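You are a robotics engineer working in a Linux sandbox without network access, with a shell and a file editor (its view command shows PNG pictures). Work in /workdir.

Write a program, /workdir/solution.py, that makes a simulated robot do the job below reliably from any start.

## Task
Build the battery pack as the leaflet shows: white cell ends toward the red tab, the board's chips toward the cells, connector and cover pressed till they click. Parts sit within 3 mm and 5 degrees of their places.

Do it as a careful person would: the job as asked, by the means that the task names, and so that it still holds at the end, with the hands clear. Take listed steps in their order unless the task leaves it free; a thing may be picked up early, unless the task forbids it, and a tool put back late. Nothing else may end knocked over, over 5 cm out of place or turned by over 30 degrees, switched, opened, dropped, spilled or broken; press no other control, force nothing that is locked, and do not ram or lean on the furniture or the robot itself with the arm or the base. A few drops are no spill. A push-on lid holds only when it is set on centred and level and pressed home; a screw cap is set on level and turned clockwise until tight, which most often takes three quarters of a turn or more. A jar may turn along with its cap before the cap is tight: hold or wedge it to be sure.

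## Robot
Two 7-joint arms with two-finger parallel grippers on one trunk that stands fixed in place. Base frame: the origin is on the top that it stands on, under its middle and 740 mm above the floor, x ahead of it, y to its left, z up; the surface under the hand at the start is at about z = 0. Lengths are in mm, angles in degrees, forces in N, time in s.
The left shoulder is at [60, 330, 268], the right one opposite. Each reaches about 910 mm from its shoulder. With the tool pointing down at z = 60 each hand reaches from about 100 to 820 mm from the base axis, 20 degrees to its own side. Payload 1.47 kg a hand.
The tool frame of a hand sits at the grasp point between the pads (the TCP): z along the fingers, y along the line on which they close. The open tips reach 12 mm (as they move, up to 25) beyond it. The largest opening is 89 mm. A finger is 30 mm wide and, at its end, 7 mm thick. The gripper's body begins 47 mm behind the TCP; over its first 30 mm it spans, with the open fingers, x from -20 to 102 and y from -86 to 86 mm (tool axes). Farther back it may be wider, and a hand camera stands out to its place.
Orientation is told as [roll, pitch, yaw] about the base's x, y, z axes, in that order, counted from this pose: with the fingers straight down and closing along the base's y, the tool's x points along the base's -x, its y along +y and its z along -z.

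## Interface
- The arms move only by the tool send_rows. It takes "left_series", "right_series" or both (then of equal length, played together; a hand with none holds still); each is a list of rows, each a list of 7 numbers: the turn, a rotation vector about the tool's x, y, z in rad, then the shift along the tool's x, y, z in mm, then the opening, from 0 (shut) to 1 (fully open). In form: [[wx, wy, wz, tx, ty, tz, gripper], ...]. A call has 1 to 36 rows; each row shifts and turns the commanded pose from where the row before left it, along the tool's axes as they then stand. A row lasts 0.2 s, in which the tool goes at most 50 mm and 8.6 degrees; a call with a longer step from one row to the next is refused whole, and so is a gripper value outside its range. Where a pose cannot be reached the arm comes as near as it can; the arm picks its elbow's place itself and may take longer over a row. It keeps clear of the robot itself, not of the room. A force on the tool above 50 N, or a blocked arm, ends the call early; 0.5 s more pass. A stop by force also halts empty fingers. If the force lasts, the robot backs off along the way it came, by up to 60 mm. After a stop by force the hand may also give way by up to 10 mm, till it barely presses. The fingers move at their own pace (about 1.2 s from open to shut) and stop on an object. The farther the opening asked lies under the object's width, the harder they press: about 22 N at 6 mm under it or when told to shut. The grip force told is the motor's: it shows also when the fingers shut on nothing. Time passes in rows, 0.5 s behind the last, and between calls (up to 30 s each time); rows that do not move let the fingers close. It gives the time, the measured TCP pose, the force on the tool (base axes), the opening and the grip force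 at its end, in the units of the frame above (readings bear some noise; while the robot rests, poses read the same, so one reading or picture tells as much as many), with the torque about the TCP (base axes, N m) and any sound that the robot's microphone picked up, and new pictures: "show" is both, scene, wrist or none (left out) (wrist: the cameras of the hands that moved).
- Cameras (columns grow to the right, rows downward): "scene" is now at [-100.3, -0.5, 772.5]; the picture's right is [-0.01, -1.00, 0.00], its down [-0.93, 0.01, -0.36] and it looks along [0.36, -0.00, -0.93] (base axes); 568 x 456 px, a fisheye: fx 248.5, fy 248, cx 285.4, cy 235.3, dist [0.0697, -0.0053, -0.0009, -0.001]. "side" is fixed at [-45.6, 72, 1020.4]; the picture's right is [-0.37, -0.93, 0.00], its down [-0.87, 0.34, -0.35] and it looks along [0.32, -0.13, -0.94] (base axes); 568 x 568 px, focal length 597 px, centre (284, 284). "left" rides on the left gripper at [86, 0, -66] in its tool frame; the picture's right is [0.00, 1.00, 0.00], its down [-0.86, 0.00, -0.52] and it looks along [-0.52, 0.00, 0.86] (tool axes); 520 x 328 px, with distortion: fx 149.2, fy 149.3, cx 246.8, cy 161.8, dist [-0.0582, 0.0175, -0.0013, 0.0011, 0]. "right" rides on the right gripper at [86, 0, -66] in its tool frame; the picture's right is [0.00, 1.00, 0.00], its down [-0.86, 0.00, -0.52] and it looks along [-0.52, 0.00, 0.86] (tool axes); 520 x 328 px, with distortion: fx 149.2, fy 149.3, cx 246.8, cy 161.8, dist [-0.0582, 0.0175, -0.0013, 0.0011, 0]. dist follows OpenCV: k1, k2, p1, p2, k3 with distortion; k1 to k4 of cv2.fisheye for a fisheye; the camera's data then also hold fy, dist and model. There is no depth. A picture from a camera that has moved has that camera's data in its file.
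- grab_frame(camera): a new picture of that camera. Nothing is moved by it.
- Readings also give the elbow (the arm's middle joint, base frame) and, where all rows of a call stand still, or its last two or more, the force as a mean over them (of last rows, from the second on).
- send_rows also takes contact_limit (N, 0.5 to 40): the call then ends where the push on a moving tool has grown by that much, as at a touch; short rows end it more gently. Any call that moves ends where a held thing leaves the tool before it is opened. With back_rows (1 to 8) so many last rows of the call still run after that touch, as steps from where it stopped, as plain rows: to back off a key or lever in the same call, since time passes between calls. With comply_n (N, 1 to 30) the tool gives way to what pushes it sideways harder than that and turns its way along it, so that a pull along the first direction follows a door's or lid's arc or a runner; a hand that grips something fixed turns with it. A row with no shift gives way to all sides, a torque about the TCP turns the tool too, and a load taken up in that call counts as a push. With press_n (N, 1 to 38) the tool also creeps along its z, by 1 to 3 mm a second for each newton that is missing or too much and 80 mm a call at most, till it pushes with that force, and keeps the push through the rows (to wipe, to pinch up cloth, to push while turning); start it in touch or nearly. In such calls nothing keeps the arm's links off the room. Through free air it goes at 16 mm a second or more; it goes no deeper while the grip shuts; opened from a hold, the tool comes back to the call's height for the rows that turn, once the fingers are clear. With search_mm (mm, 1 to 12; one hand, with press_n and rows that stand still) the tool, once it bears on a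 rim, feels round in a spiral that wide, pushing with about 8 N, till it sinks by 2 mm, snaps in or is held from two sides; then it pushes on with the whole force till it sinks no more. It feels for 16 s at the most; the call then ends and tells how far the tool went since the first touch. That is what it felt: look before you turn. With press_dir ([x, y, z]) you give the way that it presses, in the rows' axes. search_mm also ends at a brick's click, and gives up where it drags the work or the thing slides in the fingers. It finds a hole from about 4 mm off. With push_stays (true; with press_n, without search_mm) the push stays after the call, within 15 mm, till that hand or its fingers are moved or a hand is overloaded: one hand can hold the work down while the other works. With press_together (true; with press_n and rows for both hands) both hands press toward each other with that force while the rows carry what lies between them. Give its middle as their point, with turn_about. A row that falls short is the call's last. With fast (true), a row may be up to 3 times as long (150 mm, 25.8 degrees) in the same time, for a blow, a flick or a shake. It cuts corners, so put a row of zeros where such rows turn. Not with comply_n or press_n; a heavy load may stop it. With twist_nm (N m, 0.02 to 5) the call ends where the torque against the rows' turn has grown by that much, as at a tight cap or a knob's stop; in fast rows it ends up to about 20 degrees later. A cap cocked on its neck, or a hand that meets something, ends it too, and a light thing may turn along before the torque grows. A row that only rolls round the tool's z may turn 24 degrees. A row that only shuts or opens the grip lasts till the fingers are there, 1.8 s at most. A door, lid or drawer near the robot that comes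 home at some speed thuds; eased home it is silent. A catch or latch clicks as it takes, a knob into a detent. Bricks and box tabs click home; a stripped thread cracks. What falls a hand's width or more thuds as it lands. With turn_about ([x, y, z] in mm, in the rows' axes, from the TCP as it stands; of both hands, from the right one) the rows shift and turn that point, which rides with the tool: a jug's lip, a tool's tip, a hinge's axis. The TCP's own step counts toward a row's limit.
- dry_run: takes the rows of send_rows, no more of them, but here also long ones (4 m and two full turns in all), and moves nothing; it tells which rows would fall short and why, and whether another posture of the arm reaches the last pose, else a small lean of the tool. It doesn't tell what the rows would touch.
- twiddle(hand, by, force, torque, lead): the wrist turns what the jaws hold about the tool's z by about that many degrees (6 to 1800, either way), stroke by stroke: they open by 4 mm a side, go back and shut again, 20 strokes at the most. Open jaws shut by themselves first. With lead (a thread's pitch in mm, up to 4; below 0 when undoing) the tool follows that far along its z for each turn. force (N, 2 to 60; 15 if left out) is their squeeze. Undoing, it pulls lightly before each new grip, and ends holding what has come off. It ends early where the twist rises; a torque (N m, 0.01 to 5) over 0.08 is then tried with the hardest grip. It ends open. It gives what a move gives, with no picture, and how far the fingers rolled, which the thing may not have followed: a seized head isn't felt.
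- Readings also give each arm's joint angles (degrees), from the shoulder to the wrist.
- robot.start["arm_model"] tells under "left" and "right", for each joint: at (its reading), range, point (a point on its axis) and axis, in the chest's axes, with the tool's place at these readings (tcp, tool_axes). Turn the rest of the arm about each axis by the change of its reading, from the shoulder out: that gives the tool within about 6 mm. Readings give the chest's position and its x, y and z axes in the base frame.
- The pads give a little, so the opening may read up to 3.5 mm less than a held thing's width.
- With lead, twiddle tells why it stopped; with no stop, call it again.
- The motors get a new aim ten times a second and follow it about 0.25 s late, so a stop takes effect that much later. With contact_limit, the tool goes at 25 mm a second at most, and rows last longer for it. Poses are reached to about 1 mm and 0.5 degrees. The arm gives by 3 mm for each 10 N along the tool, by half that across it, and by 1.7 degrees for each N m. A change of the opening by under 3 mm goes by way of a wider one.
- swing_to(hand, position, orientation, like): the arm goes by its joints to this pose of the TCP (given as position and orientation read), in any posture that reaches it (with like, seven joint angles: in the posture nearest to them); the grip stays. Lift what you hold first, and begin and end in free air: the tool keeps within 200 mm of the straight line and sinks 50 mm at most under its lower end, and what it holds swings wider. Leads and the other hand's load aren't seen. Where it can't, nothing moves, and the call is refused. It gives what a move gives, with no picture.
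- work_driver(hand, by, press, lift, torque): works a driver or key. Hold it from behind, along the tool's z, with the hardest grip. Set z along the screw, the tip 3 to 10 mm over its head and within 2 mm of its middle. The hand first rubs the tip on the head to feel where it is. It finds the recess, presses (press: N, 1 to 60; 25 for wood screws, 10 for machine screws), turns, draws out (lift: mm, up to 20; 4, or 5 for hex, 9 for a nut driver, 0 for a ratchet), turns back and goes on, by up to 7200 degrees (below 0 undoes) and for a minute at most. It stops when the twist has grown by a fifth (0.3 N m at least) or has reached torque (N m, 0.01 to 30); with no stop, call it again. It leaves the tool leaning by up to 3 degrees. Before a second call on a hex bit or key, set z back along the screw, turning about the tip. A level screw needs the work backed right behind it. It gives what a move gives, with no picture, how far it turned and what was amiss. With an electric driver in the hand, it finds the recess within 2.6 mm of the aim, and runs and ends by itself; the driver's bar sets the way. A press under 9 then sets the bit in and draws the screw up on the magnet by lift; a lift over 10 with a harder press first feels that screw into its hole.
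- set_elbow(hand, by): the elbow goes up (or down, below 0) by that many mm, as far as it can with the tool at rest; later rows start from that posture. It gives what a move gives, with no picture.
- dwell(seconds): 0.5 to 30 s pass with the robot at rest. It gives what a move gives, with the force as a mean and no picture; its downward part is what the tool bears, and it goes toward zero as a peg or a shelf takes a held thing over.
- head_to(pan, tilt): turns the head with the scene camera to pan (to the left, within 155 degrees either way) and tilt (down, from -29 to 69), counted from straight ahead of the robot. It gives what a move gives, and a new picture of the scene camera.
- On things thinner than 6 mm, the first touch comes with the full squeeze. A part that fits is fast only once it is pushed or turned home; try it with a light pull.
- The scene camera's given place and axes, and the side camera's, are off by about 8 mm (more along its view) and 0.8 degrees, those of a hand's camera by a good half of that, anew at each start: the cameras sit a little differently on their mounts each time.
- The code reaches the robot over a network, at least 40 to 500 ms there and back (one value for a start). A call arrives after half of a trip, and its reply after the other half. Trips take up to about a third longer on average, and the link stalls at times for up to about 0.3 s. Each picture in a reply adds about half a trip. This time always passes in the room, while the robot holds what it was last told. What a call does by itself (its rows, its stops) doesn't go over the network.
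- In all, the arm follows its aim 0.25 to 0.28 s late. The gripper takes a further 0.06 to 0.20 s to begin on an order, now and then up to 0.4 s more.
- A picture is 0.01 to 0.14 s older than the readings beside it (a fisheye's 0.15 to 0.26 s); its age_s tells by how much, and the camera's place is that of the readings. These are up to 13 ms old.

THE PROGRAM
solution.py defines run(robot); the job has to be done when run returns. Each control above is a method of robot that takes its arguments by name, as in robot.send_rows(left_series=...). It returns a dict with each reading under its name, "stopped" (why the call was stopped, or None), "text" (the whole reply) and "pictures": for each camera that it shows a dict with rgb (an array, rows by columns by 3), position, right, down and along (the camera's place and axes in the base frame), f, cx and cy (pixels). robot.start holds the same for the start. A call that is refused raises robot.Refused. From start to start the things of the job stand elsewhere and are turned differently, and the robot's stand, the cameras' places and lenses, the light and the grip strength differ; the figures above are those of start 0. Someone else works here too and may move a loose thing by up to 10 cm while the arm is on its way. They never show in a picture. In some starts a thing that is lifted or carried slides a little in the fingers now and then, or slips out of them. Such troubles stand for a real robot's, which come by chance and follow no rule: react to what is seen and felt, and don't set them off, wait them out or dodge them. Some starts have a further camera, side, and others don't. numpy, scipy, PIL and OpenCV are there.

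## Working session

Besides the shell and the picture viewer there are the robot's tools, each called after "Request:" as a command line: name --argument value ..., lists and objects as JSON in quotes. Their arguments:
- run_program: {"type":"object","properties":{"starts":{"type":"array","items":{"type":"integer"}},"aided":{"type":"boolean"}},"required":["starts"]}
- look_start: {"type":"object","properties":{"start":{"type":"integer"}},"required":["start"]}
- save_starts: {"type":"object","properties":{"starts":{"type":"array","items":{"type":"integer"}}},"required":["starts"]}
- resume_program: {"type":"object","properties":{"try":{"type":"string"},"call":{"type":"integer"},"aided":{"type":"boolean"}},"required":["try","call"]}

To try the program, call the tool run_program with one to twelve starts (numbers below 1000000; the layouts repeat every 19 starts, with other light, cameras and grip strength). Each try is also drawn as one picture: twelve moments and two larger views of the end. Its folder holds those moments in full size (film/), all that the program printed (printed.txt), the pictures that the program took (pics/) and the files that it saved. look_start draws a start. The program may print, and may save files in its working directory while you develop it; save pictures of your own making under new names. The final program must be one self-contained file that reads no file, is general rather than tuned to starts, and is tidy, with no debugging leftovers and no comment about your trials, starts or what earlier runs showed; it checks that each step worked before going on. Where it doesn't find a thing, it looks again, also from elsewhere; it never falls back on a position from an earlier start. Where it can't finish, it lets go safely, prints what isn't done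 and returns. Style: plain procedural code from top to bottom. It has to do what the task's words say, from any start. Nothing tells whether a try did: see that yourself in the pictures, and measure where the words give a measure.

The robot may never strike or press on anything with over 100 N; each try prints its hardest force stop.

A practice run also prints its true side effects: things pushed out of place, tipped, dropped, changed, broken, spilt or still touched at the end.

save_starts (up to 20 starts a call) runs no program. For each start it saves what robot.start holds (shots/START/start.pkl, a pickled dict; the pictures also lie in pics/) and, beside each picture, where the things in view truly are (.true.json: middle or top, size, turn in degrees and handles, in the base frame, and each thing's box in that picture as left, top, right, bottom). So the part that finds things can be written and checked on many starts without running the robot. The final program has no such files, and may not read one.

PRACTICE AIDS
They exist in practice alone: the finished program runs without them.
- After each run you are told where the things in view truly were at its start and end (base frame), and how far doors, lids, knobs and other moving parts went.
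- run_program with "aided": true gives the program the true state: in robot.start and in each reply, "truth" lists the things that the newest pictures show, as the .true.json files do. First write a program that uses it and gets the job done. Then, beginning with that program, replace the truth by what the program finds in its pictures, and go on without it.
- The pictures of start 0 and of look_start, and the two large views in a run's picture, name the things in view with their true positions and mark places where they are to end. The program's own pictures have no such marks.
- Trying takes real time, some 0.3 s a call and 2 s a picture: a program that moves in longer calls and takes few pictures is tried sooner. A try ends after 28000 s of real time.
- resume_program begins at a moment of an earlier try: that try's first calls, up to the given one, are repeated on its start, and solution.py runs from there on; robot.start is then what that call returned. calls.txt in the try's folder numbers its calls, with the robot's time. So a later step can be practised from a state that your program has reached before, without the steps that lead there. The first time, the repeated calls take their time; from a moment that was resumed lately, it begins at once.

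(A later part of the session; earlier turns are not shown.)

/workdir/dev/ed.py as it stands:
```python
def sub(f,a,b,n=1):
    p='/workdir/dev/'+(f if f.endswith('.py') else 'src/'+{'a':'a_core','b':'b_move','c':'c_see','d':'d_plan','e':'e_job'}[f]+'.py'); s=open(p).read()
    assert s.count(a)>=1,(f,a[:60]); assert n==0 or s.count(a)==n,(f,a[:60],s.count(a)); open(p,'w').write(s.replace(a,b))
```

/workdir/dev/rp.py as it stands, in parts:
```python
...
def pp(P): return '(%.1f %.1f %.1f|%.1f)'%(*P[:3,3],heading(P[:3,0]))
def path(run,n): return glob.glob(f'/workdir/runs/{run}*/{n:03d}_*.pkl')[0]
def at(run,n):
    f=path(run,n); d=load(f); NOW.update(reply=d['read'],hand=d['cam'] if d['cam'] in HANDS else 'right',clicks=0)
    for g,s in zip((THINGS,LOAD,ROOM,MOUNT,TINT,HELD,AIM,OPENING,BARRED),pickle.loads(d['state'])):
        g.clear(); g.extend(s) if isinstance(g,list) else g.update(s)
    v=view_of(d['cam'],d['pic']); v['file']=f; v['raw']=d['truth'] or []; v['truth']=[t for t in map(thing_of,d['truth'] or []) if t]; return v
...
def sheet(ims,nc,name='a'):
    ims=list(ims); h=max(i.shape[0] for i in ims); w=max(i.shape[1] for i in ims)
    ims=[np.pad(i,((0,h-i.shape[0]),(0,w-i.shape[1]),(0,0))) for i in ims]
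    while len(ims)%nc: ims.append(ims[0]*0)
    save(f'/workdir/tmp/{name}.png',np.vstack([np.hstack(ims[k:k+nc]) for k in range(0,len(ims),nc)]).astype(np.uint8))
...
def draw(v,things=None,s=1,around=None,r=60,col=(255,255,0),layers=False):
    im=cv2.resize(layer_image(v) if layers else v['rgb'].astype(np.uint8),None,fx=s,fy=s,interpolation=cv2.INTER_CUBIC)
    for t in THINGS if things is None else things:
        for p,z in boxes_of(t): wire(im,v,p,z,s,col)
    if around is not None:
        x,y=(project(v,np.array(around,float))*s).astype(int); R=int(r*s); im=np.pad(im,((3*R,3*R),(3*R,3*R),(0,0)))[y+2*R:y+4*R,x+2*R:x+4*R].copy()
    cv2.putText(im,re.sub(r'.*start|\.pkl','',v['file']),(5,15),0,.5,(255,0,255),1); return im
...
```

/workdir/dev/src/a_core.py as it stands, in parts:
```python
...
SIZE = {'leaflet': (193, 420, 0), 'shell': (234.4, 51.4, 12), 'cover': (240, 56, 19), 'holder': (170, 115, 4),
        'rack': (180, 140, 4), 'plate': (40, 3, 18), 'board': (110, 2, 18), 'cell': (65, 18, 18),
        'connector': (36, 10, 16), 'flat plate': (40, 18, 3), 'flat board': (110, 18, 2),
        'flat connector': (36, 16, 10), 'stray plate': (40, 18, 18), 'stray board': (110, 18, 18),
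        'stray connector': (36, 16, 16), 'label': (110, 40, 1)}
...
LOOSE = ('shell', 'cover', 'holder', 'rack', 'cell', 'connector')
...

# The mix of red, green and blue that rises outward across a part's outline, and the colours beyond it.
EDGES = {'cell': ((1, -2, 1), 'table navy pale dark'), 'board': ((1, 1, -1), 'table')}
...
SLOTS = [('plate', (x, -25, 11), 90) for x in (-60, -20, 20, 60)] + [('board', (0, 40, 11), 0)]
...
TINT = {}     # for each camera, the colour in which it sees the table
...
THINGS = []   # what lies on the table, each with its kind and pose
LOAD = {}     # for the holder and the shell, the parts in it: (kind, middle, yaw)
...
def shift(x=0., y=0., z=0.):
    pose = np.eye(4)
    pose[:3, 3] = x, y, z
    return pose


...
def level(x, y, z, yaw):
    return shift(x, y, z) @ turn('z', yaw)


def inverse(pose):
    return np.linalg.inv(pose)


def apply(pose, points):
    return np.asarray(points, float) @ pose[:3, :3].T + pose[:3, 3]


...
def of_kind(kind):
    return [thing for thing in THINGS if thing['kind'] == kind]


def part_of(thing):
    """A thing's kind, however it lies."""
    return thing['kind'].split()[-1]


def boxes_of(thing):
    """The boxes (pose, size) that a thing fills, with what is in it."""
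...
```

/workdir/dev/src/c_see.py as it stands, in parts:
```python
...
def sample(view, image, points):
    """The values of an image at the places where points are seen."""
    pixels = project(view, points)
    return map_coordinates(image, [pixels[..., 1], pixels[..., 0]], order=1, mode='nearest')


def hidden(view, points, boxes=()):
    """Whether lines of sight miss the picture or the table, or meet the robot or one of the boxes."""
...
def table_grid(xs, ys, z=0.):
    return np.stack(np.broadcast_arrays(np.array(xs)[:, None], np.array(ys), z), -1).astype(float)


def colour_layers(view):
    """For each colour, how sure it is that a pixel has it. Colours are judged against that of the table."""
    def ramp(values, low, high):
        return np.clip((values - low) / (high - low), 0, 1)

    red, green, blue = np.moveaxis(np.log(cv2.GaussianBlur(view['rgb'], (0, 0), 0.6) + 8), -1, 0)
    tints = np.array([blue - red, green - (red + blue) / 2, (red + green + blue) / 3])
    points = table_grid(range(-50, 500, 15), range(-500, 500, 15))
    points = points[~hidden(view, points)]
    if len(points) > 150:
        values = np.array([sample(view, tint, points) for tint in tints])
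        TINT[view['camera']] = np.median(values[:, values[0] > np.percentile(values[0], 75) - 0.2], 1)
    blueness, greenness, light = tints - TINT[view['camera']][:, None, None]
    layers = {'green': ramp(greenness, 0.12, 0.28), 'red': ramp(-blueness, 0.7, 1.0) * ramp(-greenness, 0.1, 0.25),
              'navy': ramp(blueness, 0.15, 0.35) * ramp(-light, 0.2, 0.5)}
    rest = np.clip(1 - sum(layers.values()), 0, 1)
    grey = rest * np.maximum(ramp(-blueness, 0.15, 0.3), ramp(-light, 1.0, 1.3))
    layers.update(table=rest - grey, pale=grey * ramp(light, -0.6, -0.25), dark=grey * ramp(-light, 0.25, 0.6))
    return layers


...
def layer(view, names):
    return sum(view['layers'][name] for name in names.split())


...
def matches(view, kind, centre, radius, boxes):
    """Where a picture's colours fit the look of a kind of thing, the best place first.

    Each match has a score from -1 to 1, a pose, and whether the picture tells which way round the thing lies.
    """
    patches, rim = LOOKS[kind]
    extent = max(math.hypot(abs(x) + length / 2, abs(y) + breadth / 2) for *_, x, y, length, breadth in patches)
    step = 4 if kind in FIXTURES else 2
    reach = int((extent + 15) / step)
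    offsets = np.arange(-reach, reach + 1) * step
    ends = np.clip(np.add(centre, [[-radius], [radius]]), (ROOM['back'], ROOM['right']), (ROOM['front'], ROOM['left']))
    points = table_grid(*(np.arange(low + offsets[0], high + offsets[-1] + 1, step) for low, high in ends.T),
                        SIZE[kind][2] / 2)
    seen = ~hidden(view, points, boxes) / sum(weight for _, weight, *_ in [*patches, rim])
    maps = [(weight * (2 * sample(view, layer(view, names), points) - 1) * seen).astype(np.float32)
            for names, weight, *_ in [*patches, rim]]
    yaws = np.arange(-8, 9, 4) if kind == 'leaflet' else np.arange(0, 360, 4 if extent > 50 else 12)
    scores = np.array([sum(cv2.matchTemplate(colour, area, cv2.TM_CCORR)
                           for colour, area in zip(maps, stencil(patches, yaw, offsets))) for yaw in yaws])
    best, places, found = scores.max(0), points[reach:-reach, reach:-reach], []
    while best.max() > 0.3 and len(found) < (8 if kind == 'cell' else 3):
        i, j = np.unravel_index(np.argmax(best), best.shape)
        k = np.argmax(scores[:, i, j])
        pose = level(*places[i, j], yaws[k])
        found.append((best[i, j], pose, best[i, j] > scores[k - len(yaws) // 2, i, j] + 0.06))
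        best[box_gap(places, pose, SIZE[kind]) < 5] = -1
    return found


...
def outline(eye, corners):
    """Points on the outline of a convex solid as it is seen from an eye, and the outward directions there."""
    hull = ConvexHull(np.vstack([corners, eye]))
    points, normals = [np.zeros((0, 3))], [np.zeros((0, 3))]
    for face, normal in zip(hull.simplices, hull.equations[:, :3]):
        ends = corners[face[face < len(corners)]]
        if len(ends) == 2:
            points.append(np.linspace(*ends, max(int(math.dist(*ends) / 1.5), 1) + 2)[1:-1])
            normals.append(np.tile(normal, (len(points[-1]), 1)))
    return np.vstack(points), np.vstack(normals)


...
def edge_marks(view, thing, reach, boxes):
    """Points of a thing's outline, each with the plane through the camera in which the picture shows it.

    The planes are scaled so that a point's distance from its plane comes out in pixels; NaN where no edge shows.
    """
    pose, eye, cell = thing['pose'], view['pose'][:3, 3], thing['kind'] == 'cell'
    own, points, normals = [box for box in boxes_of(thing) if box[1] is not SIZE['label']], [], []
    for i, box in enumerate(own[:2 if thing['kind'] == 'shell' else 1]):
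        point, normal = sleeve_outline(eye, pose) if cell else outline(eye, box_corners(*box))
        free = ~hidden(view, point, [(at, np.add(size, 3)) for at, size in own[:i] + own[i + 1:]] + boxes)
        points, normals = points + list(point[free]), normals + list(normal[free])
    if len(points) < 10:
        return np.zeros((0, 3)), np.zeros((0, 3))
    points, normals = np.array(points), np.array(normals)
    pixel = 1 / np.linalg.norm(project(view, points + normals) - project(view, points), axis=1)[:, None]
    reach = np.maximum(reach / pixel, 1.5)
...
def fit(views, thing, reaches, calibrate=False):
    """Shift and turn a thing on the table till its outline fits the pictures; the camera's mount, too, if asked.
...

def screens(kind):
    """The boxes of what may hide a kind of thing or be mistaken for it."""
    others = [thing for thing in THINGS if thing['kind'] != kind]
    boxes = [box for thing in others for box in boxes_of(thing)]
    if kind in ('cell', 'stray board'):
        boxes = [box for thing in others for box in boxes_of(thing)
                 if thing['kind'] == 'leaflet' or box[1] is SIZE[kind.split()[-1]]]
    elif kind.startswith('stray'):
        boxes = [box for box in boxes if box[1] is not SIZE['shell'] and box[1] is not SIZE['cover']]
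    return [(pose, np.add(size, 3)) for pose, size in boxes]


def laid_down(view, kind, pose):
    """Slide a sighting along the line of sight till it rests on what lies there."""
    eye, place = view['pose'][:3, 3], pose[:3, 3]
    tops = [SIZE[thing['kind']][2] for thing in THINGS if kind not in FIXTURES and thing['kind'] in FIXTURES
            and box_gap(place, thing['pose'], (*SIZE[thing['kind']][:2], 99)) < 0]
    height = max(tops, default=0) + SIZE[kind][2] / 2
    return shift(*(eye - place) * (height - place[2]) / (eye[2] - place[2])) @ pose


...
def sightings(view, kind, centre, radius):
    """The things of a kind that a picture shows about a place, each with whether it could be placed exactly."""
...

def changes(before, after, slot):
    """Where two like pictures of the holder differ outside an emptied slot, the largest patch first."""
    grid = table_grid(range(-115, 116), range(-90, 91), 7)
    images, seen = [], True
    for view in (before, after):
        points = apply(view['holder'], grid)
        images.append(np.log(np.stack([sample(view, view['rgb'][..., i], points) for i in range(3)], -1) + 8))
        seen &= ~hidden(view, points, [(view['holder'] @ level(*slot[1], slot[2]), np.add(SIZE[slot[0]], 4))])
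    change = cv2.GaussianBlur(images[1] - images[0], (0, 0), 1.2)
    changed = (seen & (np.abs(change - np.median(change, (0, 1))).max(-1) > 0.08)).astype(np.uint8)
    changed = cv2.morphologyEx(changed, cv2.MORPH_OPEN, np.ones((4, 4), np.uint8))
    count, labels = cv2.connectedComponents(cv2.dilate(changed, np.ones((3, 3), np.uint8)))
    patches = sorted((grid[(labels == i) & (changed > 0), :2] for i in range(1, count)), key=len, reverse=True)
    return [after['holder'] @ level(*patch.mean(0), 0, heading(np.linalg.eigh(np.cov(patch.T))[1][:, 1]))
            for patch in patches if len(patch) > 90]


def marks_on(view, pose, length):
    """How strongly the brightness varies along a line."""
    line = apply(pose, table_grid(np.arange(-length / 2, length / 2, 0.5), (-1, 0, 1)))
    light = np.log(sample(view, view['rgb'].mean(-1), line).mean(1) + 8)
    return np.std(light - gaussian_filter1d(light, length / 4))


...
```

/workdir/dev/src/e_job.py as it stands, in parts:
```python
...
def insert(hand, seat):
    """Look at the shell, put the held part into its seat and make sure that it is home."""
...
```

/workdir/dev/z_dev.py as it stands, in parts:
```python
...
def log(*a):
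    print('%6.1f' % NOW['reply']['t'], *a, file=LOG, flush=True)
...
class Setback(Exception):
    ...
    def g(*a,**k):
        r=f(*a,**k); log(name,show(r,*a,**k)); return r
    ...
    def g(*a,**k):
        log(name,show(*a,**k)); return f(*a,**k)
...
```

View /workdir/tmp/a.png

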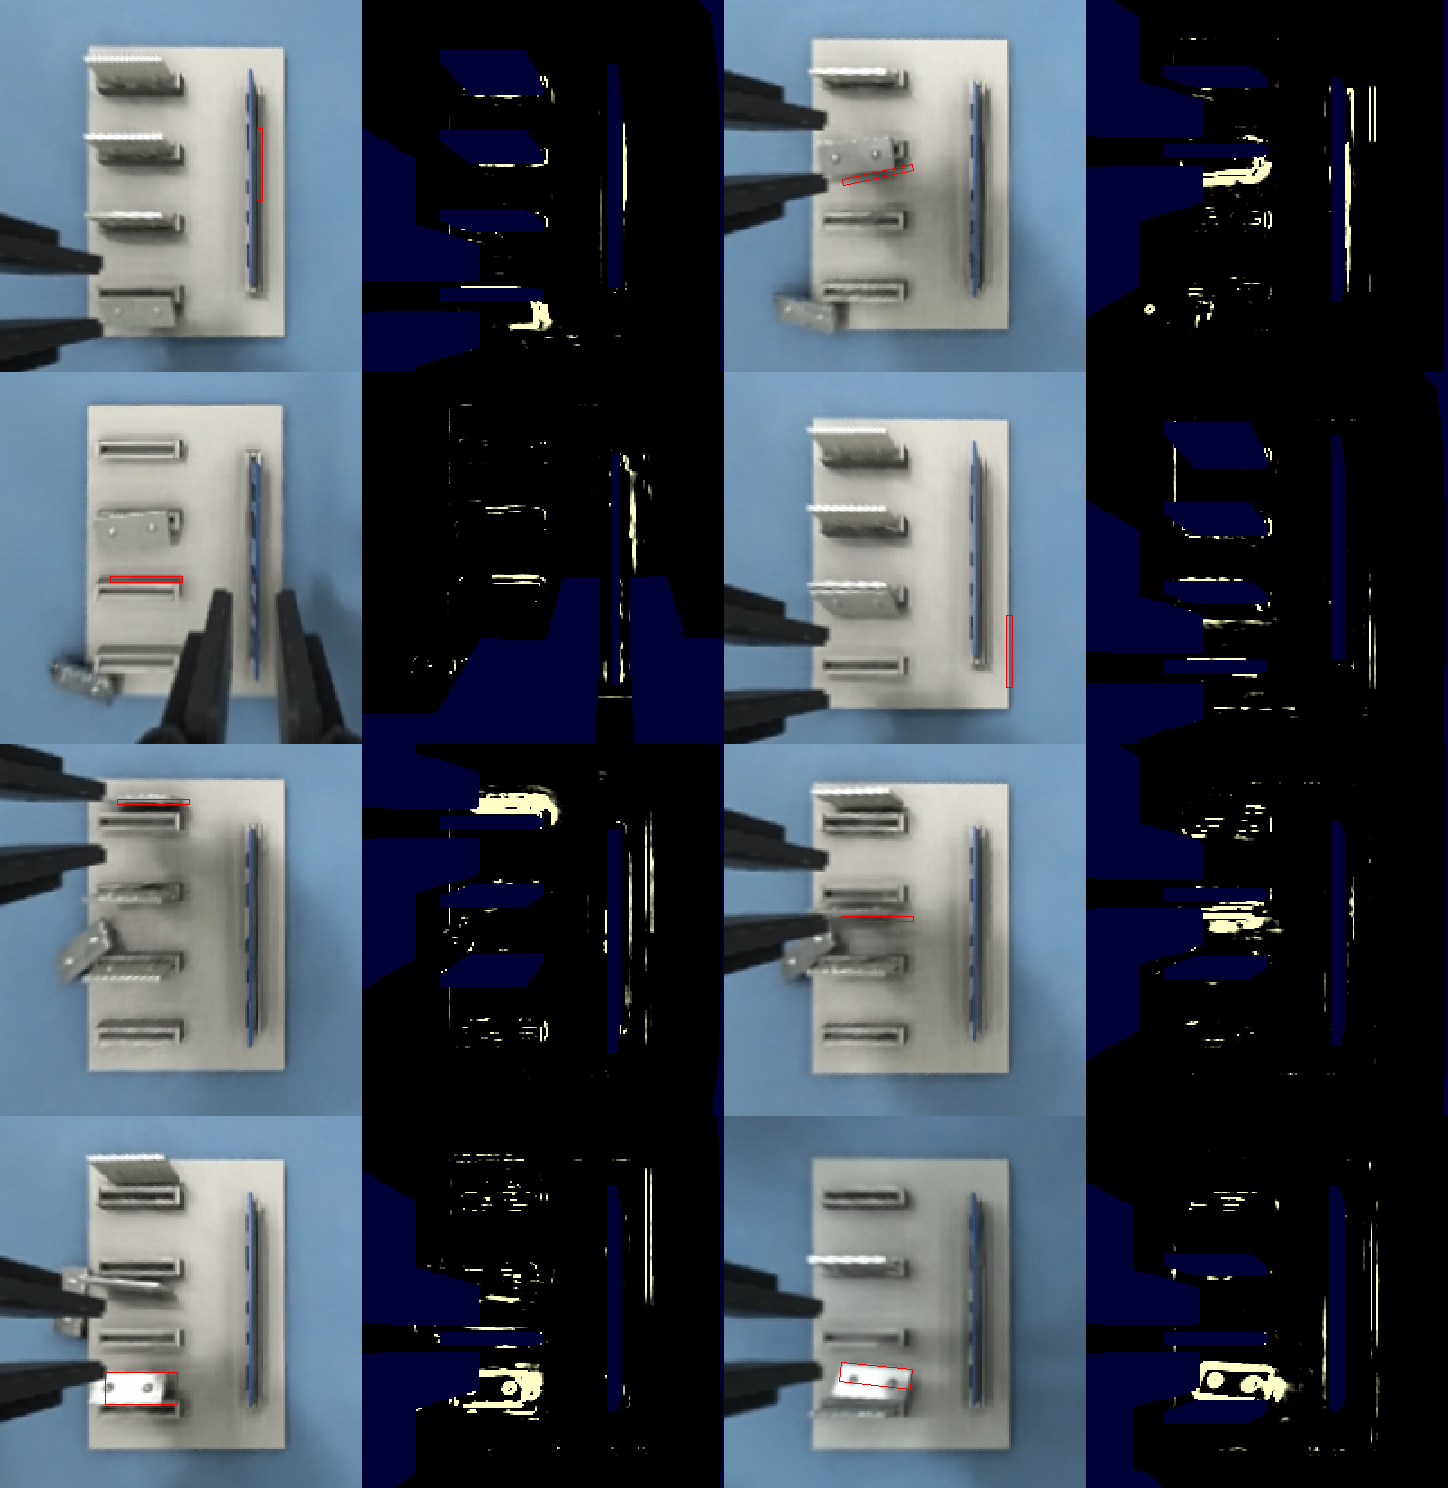

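```bash
cd /workdir/dev; export OMP_NUM_THREADS=1; cat > t12.py <<'E'
from rp import *
ims=[]
for run,b in (('021_start106',3),('021_start106',12),('021_start106',4),('022_start106',3),('022_start106',6),('022_start106',10),('022_start106',14),('017_start90',34),('017_start90',35),('017_start91',40),('016_start70',45),('015_start22',40)):
    try: B=at(run,b)
    except Exception as e: print(run,b,e); continue
    H=of_kind('holder')[0]['pose']; grid = table_grid(range(-95, 96), range(-70, 71), 9)
    I=np.stack([sample(B,B['rgb'][...,c],apply(H,grid)) for c in range(3)],-1)
    L=cv2.GaussianBlur(np.log(I+8),(0,0),1.3); c=L[...,2]-L[...,0]; g=L[...,1]-(L[...,0]+L[...,2])/2
    c-=np.median(c[20:-20,20:-20]); g-=np.median(g[20:-20,20:-20])
    J=np.clip(np.stack([80+c*1200]*3,-1),0,255); K=np.clip(np.stack([80+g*2400]*3,-1),0,255)
    ims.append(cv2.resize(np.hstack([I,J,K]),None,fx=1.2,fy=1.2).astype(np.uint8))
sheet(ims,3)
E
python3 t12.py
```

```text
015_start22 40 list index out of range
```

View /workdir/tmp/a.png

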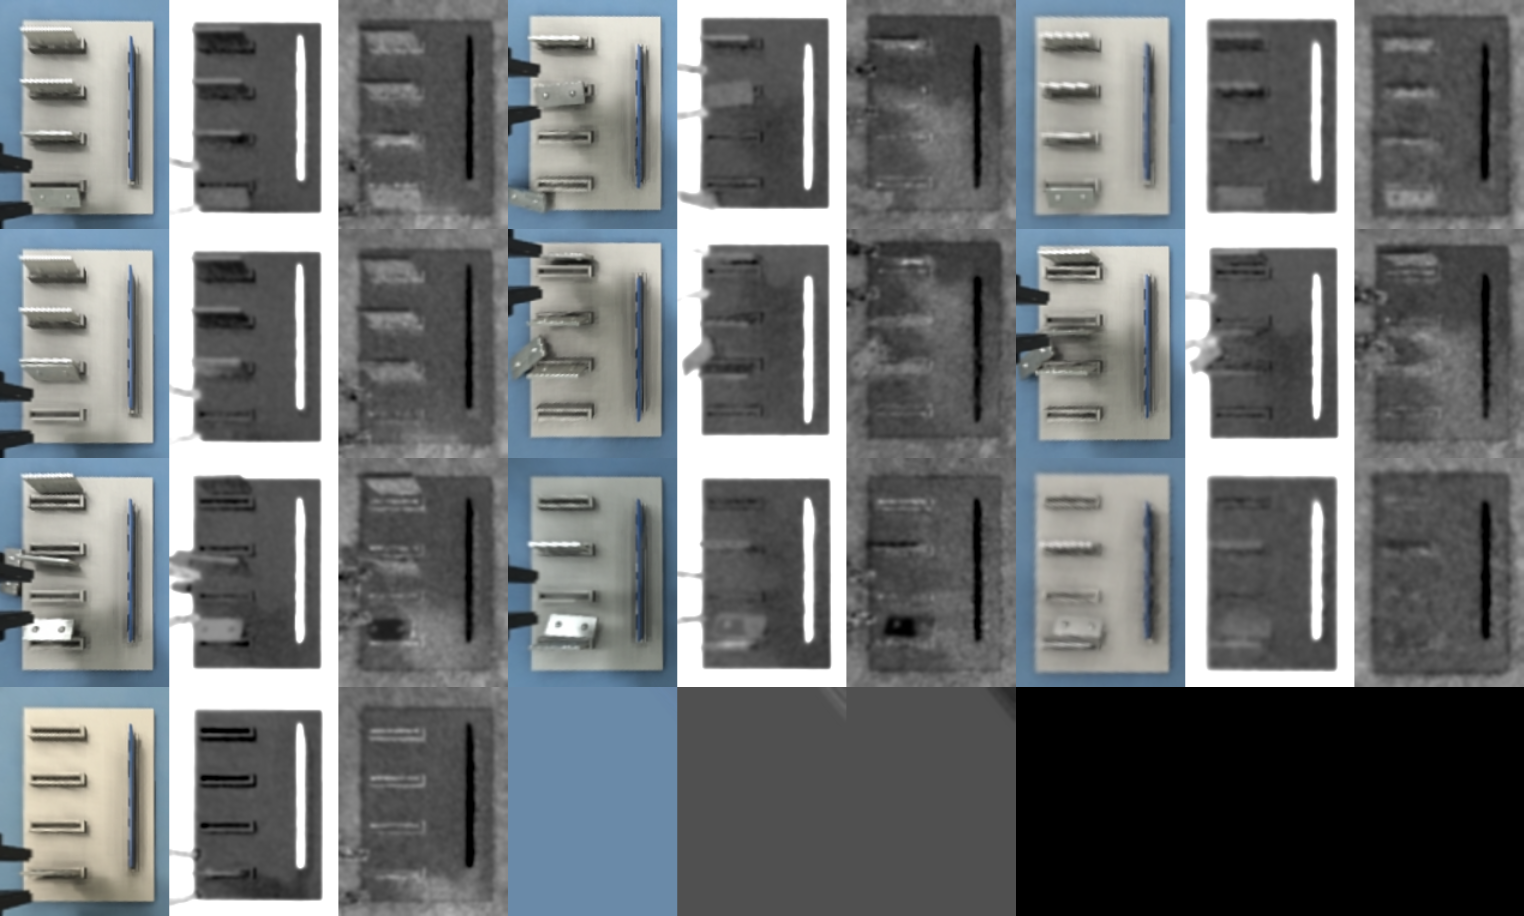

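```bash
cd /workdir/dev; export OMP_NUM_THREADS=1; cat > t13.py <<'E'
from rp import *
ims=[]
for n in (21,22,23,24):
    v=at('023_start106',n); THINGS[:]=[t for t in THINGS if part_of(t)!='board']
    for lay in (False,True): ims.append(draw(v,[],s=2,around=(351,-54,1),r=90,layers=lay))
    print(n,[(k,[round(float(s),2) for s,p,_ in matches(v,k,(351,-54),250,screens(k))]) for k in ('stray board','flat board','board')])
    red, green, blue = np.moveaxis(np.log(cv2.GaussianBlur(v['rgb'], (0, 0), 0.6) + 8), -1, 0)
    tints = np.array([blue - red, green - (red + blue) / 2, (red + green + blue) / 3])-TINT[v['camera']][:,None,None]
    P=level(351.3,-54.1,2,54.7)
    for y in (-12,-5,0,3,8,12): print('   ',y,np.array([np.median(sample(v,t,apply(P,table_grid(range(-50,50),[y])))) for t in tints])*100,end='')
    print()
sheet(ims,4)
E
python3 t13.py
```

```text
21 [('stray board', [0.58, 0.32]), ('flat board', [0.58, 0.36]), ('board', [0.55, 0.41, 0.36])]
    -12 [  1.1  -0.4 -35.7]    -5 [ 47.    2.  -43.9]    0 [ 52.2   3.4 -43.4]    3 [ 39.5   0.1 -69.6]    8 [ 37.   -0.4 -51.1]    12 [ 1.5 -0.5 -5.4]
22 [('stray board', [0.31]), ('flat board', [0.35, 0.32, 0.3]), ('board', [])]
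    -12 [ 3.5 -0.5 -6.9]    -5 [ 34.8  -1.5 -18.7]    0 [ 26.7  -3.6 -16.3]    3 [ 21.6  -3.9 -33.9]    8 [ 12.7  -3.  -23.8]    12 [ 1.3 -0.7 -4. ]
23 [('stray board', [0.7, 0.44, 0.34]), ('flat board', [0.64, 0.43]), ('board', [0.63, 0.56, 0.39])]
    -12 [  2.6  -0.  -31. ]    -5 [ 67.1   6.6 -52.1]    0 [ 53.3   3.1 -44.5]    3 [ 30.5  -1.4 -60.2]    8 [ 18.4  -3.  -36.3]    12 [  2.4   0.1 -12.7]
24 [('stray board', [0.53, 0.32, 0.32]), ('flat board', [0.5, 0.32]), ('board', [0.63, 0.43])]
    -12 [ 2.8  0.2 -7.9]    -5 [ 56.3   4.2 -33.7]    0 [ 54.2   3.2 -35.1]    3 [ 50.8   1.7 -60. ]    8 [ 40.8   0.8 -47.2]    12 [ 3.2 -0.1 -2.9]
```

View /workdir/tmp/a.png

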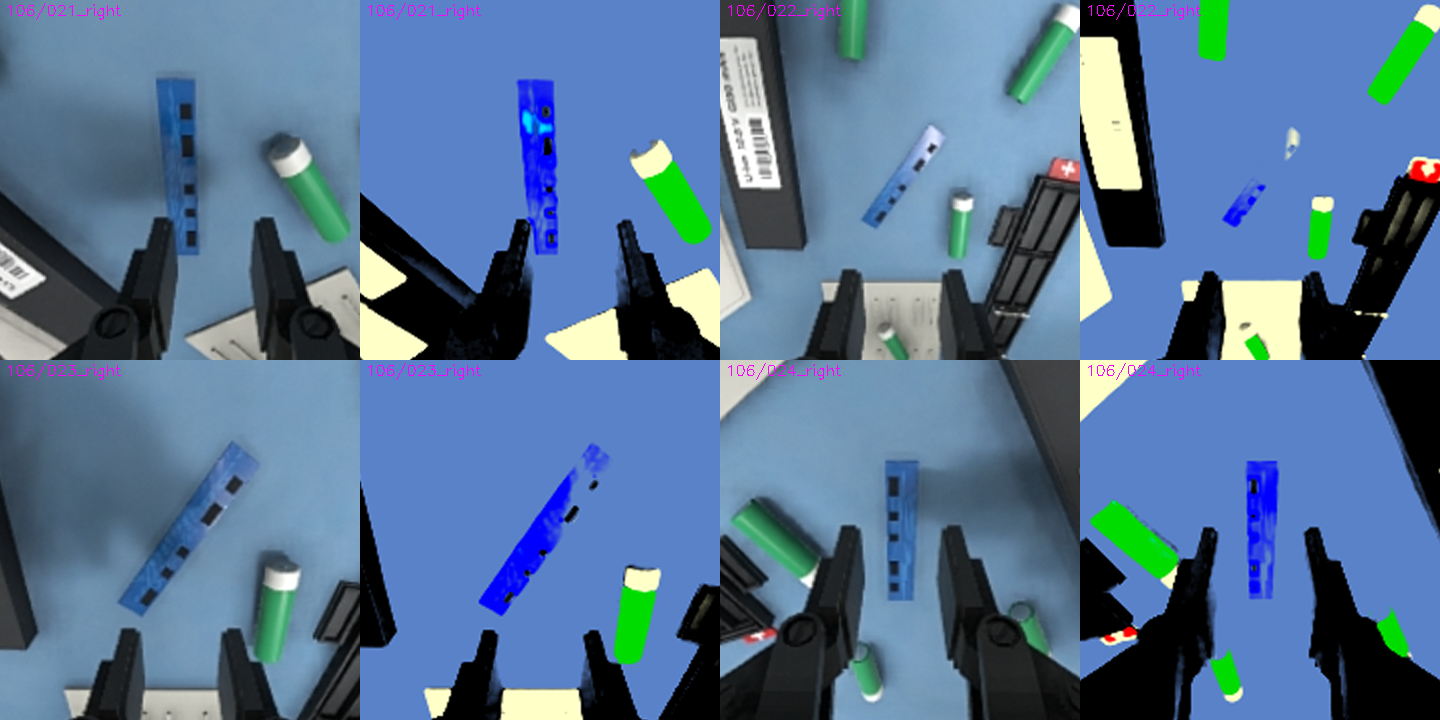

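```bash
cd /workdir/dev; export OMP_NUM_THREADS=1; cat ed.py; cp -r src ../tmp/src_0245; cat > /workdir/tmp/e1.py <<'E'
import sys; sys.path.insert(0,'/workdir/dev')
from ed import sub
import re
sub('a',"""# The mix of red,""","""# A standing plate's sides mirror the table; only its top shows, this far over its middle.
SHOWN = {'plate': 9}

# The mix of red,""")
sub('c',"""for low, high in ends.T),
                        SIZE[kind][2] / 2)""","""for low, high in ends.T),
                        SIZE[kind][2] / 2 + SHOWN.get(kind, 0))""")
sub('c',"pose = level(*places[i, j], yaws[k])","pose = level(*places[i, j, :2], SIZE[kind][2] / 2, yaws[k])")
sub('c',"max(int(math.dist(*ends) / 1.5), 1) + 2","max(int(math.dist(*ends) / 1.5), 3) + 2")
sub('c',"""    for i, box in enumerate(own[:2""","""    if thing['kind'] in SHOWN:
        own = [(pose @ shift(z=SHOWN[thing['kind']]), (*SIZE[thing['kind']][:2], 0.1))]
    for i, box in enumerate(own[:2""")
s=open('/workdir/dev/src/c_see.py').read()
a=s.index('def changes('); b=s.index('def marks_on(')
s=s[:a]+'''def without_holder(view):
    """The same picture with the holder's colour counted as the table's; steel on it is a little bluer or lighter."""
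    points = np.vstack([apply(thing['pose'], table_grid(range(-75, 76, 5), range(-45, 30, 5), 2).reshape(-1, 3))
                        for thing in of_kind('holder')] or [np.zeros((0, 3))])
    points = points[~hidden(view, points)]
    if len(points) < 100:
        return view
    red, green, blue = np.moveaxis(np.log(cv2.GaussianBlur(view['rgb'], (0, 0), 0.9) + 8), -1, 0)
    blueness, light = (tint - np.median(sample(view, tint, points)) for tint in (blue - red, green))
    plain = view['layers']['pale'] * (1 - np.maximum(ramp(blueness, 0.008, 0.024), ramp(light, 0.15, 0.3)))
    layers = view['layers']
    return {**view, 'layers': {**layers, 'pale': layers['pale'] - plain, 'table': layers['table'] + plain}}


'''+s[b:]
s=s.replace('''    def ramp(values, low, high):
        return np.clip((values - low) / (high - low), 0, 1)

''','').replace('def colour_layers(view):','''def ramp(values, low, high):
    return np.clip((values - low) / (high - low), 0, 1)


def colour_layers(view):''')
a=s.index('def screens('); b=s.index('def laid_down(')
s=s[:a]+'''def screens(kind):
    """The boxes of what may hide a kind of thing or be mistaken for it."""
    boxes = []
    for thing in THINGS:
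        own = boxes_of(thing) if thing['kind'] != kind else []
        if thing['kind'] in SHOWS_ON.get(kind, ()):
            own = [box for box in own if any(box[1] is SIZE[name] for name in SHOWS_ON[kind][thing['kind']])]
        boxes += own
    return [(pose, np.add(size, 3)) for pose, size in boxes]


'''+s[b:]
open('/workdir/tmp/c_try.py','w').write(s)
s=s[:a]+'''def screens(kind):
    """The boxes of what may hide a kind of thing or be mistaken for it; not of the fixtures on which it shows."""
    boxes = []
    for thing in THINGS:
        own = boxes_of(thing) if thing['kind'] != kind else []
        if thing['kind'] in SHOWS_ON.get(kind, ()):
            alike = [SIZE[name] for name in (('cell',) if kind == 'cell' else ('plate', 'board', 'cell', 'label'))]
            own = [box for box in own if any(box[1] is size for size in alike)]
        boxes += own
    return [(pose, np.add(size, 3)) for pose, size in boxes]


'''+s[s.index('def laid_down('):]
open('/workdir/dev/src/c_see.py','w').write(s)
sub('a',"""# A standing plate's""","""# The fixtures on which a part that fell there can be told from the fixture.
SHOWS_ON = {'cell': LOOSE[:4], 'stray board': LOOSE[:4], 'stray plate': LOOSE[:3], 'stray connector': LOOSE[:2]}

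# A standing plate's""")
E
python3 /workdir/tmp/e1.py; cat > t14.py <<'E'
from rp import *
for run,b in (('021_start106',3),('021_start106',4),('021_start106',5),('021_start106',12),('021_start106',13),('021_start106',14),('022_start106',3),('022_start106',6),('022_start106',10),('022_start106',14),('017_start90',34),('017_start90',35),('017_start90',36),('017_start90',37)):
    B=at(run,b); H=of_kind('holder')[0]['pose']; homes=[apply(H,s[1]) for s in LOAD['holder']]
    T=[o for o in B['raw'] if o['name']=='contact plate' and min(math.dist(o['centre'],c) for c in homes)>3 and math.dist(o['centre'],H[:3,3])<120]
    print(run[:3],b,'z%.0f'%B['pose'][2,3],[(*map(int,apply(inverse(H),o['centre']).round()),o['tilt']) for o in T],' '.join('%.2f%s'%(s,pp(inverse(H)@p)) for s,p,_ in matches(without_holder(B),'stray plate',H[:2,3],250,screens('stray plate'))))
for n in (8,9,10,18):
    v=at('021_start106',n); THINGS[:]=[t for t in THINGS if part_of(t)!='plate']
    for t,f in sightings(v,'plate',(365,-86),30): print(n,f,pp(t['pose']),fit([v],dict(t),(2,1)))
E
python3 t14.py
```

```text
def sub(f,a,b,n=1):
    p='/workdir/dev/'+(f if f.endswith('.py') else 'src/'+{'a':'a_core','b':'b_move','c':'c_see','d':'d_plan','e':'e_job'}[f]+'.py'); s=open(p).read()
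    assert s.count(a)>=1,(f,a[:60]); assert n==0 or s.count(a)==n,(f,a[:60],s.count(a)); open(p,'w').write(s.replace(a,b))
021 3 z147 [(69, -25, 7, 115)] 0.60(71.7 -26.7 7.0|101.4) 0.55(-78.3 -33.2 7.0|89.4) 0.51(-77.7 32.8 7.0|89.4)
021 4 z263 [(69, -25, 7, 115)] 0.73(69.7 -26.7 7.0|89.4) 0.62(82.4 37.2 7.0|89.4) 0.61(-64.5 -51.3 7.0|173.4)
021 5 z160 [(69, -25, 7, 115)] 0.52(-78.4 -35.2 7.0|89.4) 0.51(-62.5 -51.4 7.0|173.4) 0.50(69.8 -24.7 7.0|101.4)
021 12 z147 [(-16, -27, 10, 90), (71, -58, 6, 105)] 0.77(-16.3 -29.8 7.0|101.4) 0.75(73.5 -54.7 7.0|-114.6) 0.75(-74.3 -33.3 7.0|-90.6)
021 13 z263 [(-16, -27, 10, 90), (71, -58, 6, 105)] 0.84(73.5 -54.7 7.0|-114.6) 0.72(57.5 -54.6 7.0|173.4) 0.69(-4.5 -52.0 7.0|173.4)
021 14 z160 [(-16, -27, 10, 90), (71, -58, 6, 105)] 0.85(73.4 -56.7 7.0|-114.6) 0.78(-18.3 -33.8 7.0|89.4) 0.68(-65.5 48.6 7.0|-162.6)
022 3 z147 [(25, -25, 11, 25)] 0.54(-78.4 -33.2 7.0|89.4) 0.51(11.6 -34.1 7.0|89.4) 0.49(-77.7 32.8 7.0|89.4)
022 6 z146 [(-72, -21, 11, 0), (12, -57, 6, 112)] 0.82(-69.7 32.7 7.0|89.4) 0.71(77.7 -32.8 7.0|89.4) 0.70(13.4 -56.1 7.0|149.4)
022 10 z148 [(-72, -24, 11, 0), (-10, -25, 11, 0), (12, -58, 6, 111)] 0.75(-78.4 -35.1 7.0|89.3) 0.71(79.6 -33.0 7.0|89.3) 0.67(-63.4 50.8 7.0|-162.7)
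022 14 z146 [(-73, -24, 11, 0), (-9, -27, 11, 0), (48, -31, 7, 67), (-3, -67, 2, 100)] 0.80(51.5 -32.8 7.0|101.1) 0.73(-69.5 33.1 7.0|89.1) 0.65(-62.8 -51.0 7.0|-174.9)
017 34 z151 [] 0.79(47.5 -20.2 7.0|-94.5) 0.70(-60.3 -50.9 7.0|-178.5) 0.62(-80.0 -30.2 7.0|-94.5)
017 35 z263 [] 0.72(-63.8 -52.9 7.0|-178.7) 0.69(-80.7 -32.7 7.0|-94.7) 0.69(49.2 -19.2 7.0|-94.7)
017 36 z150 [] 0.81(42.6 -16.2 7.0|-94.7) 0.59(-81.8 -31.0 7.0|-94.7) 0.53(-81.3 -5.0 7.0|-94.7)
017 37 z150 [] 0.67(-70.9 -52.7 7.0|-178.6) 0.65(72.4 34.9 7.0|-94.6) 0.64(-90.2 -36.4 7.0|-82.6)
8 True (365.7 -86.3 9.0|27.9) ([np.float64(1.0)], np.float64(3.165523848653245))
9 True (366.2 -87.1 9.0|23.9) ([np.float64(0.5074626865671642)], np.float64(3.720022432678928))
10 True (365.5 -86.2 9.0|28.6) ([np.float64(1.0)], np.float64(7.309168093702912))
18 False (349.0 -76.0 9.0|36.0) ([0], 0)
```

```bash
cd /workdir/dev; export OMP_NUM_THREADS=1; cat > /workdir/tmp/e1.py <<'E'
import sys; sys.path.insert(0,'/workdir/dev')
from ed import sub
s=open('/workdir/dev/src/c_see.py').read()
a=s.index('def without_holder('); b=s.index('def marks_on(')
s=s[:a]+'''def plates_on(view, holder):
    """Matches for a plate that fell on the holder: steel is a little bluer than the holder, or it gleams."""
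    points = apply(holder['pose'], table_grid(range(-75, 76, 5), range(-45, 30, 5), 2))
    points = points[~hidden(view, points)]
    if len(points) < 100:
        return []
    red, green, blue = np.moveaxis(np.log(cv2.GaussianBlur(view['rgb'], (0, 0), 0.7) + 8), -1, 0)
    blueness, light = (tint - np.median(sample(view, tint, points)) for tint in (blue - red, green))
    steel = np.maximum(ramp(blueness, 0.008, 0.024), ramp(light, 0.15, 0.3))
    steel *= cv2.erode(layer(view, 'pale dark'), np.ones((5, 5)))
    layers = {**dict.fromkeys(view['layers'], 0 * steel), 'pale': steel, 'table': 1 - steel}
    boxes = [(pose, np.add(size, 3)) for pose, size in boxes_of(holder)[1 + len(SLOTS):]]
    return matches({**view, 'layers': layers}, 'stray plate', holder['pose'][:2, 3], 100, boxes)


'''+s[b:]
open('/workdir/dev/src/c_see.py','w').write(s)
sub('a',"'stray plate': LOOSE[:3], 'stray connector'","'stray plate': LOOSE[:2], 'stray connector'")
sub('t14.py',"matches(without_holder(B),'stray plate',H[:2,3],250,screens('stray plate'))","plates_on(B,of_kind('holder')[0])")
E
python3 /workdir/tmp/e1.py; python3 t14.py | head -14
```

```text
021 3 z147 [(69, -25, 7, 115)] 0.63(69.8 -22.7 7.0|-102.6) 0.46(-24.3 -29.8 7.0|89.4) 0.43(-64.3 -31.3 7.0|89.4)
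021 4 z263 [(69, -25, 7, 115)] 0.86(67.7 -26.7 7.0|-102.6) 0.45(-64.3 -29.3 7.0|89.4) 0.44(-22.3 -27.8 7.0|-90.6)
021 5 z160 [(69, -25, 7, 115)] 0.58(69.8 -24.7 7.0|101.4) 0.48(-22.3 -27.8 7.0|-90.6) 0.47(-66.3 -29.3 7.0|89.4)
021 12 z147 [(-16, -27, 10, 90), (71, -58, 6, 105)] 0.77(-16.3 -29.8 7.0|101.4) 0.73(-72.3 -31.3 7.0|-90.6) 0.69(73.5 -50.7 7.0|-102.6)
021 13 z263 [(-16, -27, 10, 90), (71, -58, 6, 105)] 0.71(-20.3 -27.8 7.0|101.4) 0.62(71.4 -56.7 7.0|-102.6) 0.41(57.5 -50.6 7.0|173.4)
021 14 z160 [(-16, -27, 10, 90), (71, -58, 6, 105)] 0.82(-16.3 -29.8 7.0|101.4) 0.77(73.5 -52.7 7.0|-102.6) 0.70(-67.7 30.7 7.0|89.4)
022 3 z147 [(25, -25, 11, 25)] 0.49(11.7 -32.1 7.0|89.4) 0.45(-24.3 -31.7 7.0|-90.6) 0.43(-64.3 -31.3 7.0|-90.6)
022 6 z146 [(-72, -21, 11, 0), (12, -57, 6, 112)] 0.87(-69.7 30.7 7.0|89.4) 0.61(13.5 -52.1 7.0|161.4) 0.59(-74.3 -27.2 7.0|-90.6)
022 10 z148 [(-72, -24, 11, 0), (-10, -25, 11, 0), (12, -58, 6, 111)] 0.70(-69.6 30.8 7.0|89.3) 0.61(-76.4 -31.1 7.0|-90.7) 0.60(-34.0 2.4 7.0|-114.7)
022 14 z146 [(-73, -24, 11, 0), (-9, -27, 11, 0), (48, -31, 7, 67), (-3, -67, 2, 100)] 0.82(49.5 -28.8 7.0|101.1) 0.78(-69.5 31.1 7.0|89.1) 0.63(-55.8 12.9 7.0|173.1)
017 34 z151 [] 0.80(47.5 -20.2 7.0|-94.5) 0.45(-36.0 43.6 7.0|-178.5) 0.40(34.3 39.7 7.0|169.5)
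017 35 z263 [] 0.75(48.5 -22.0 7.0|-94.7) 0.44(-22.8 -27.9 7.0|-82.7) 0.39(-41.1 40.6 7.0|-178.7)
017 36 z150 [] 0.84(43.7 -17.9 7.0|-94.7) 0.47(56.1 -38.4 7.0|157.3) 0.44(58.4 -11.3 7.0|169.3)
017 37 z150 [] 0.45(41.0 -17.2 7.0|-94.6) 0.39(-41.2 40.5 7.0|-178.6) 0.38(68.3 41.7 7.0|-178.6)
```

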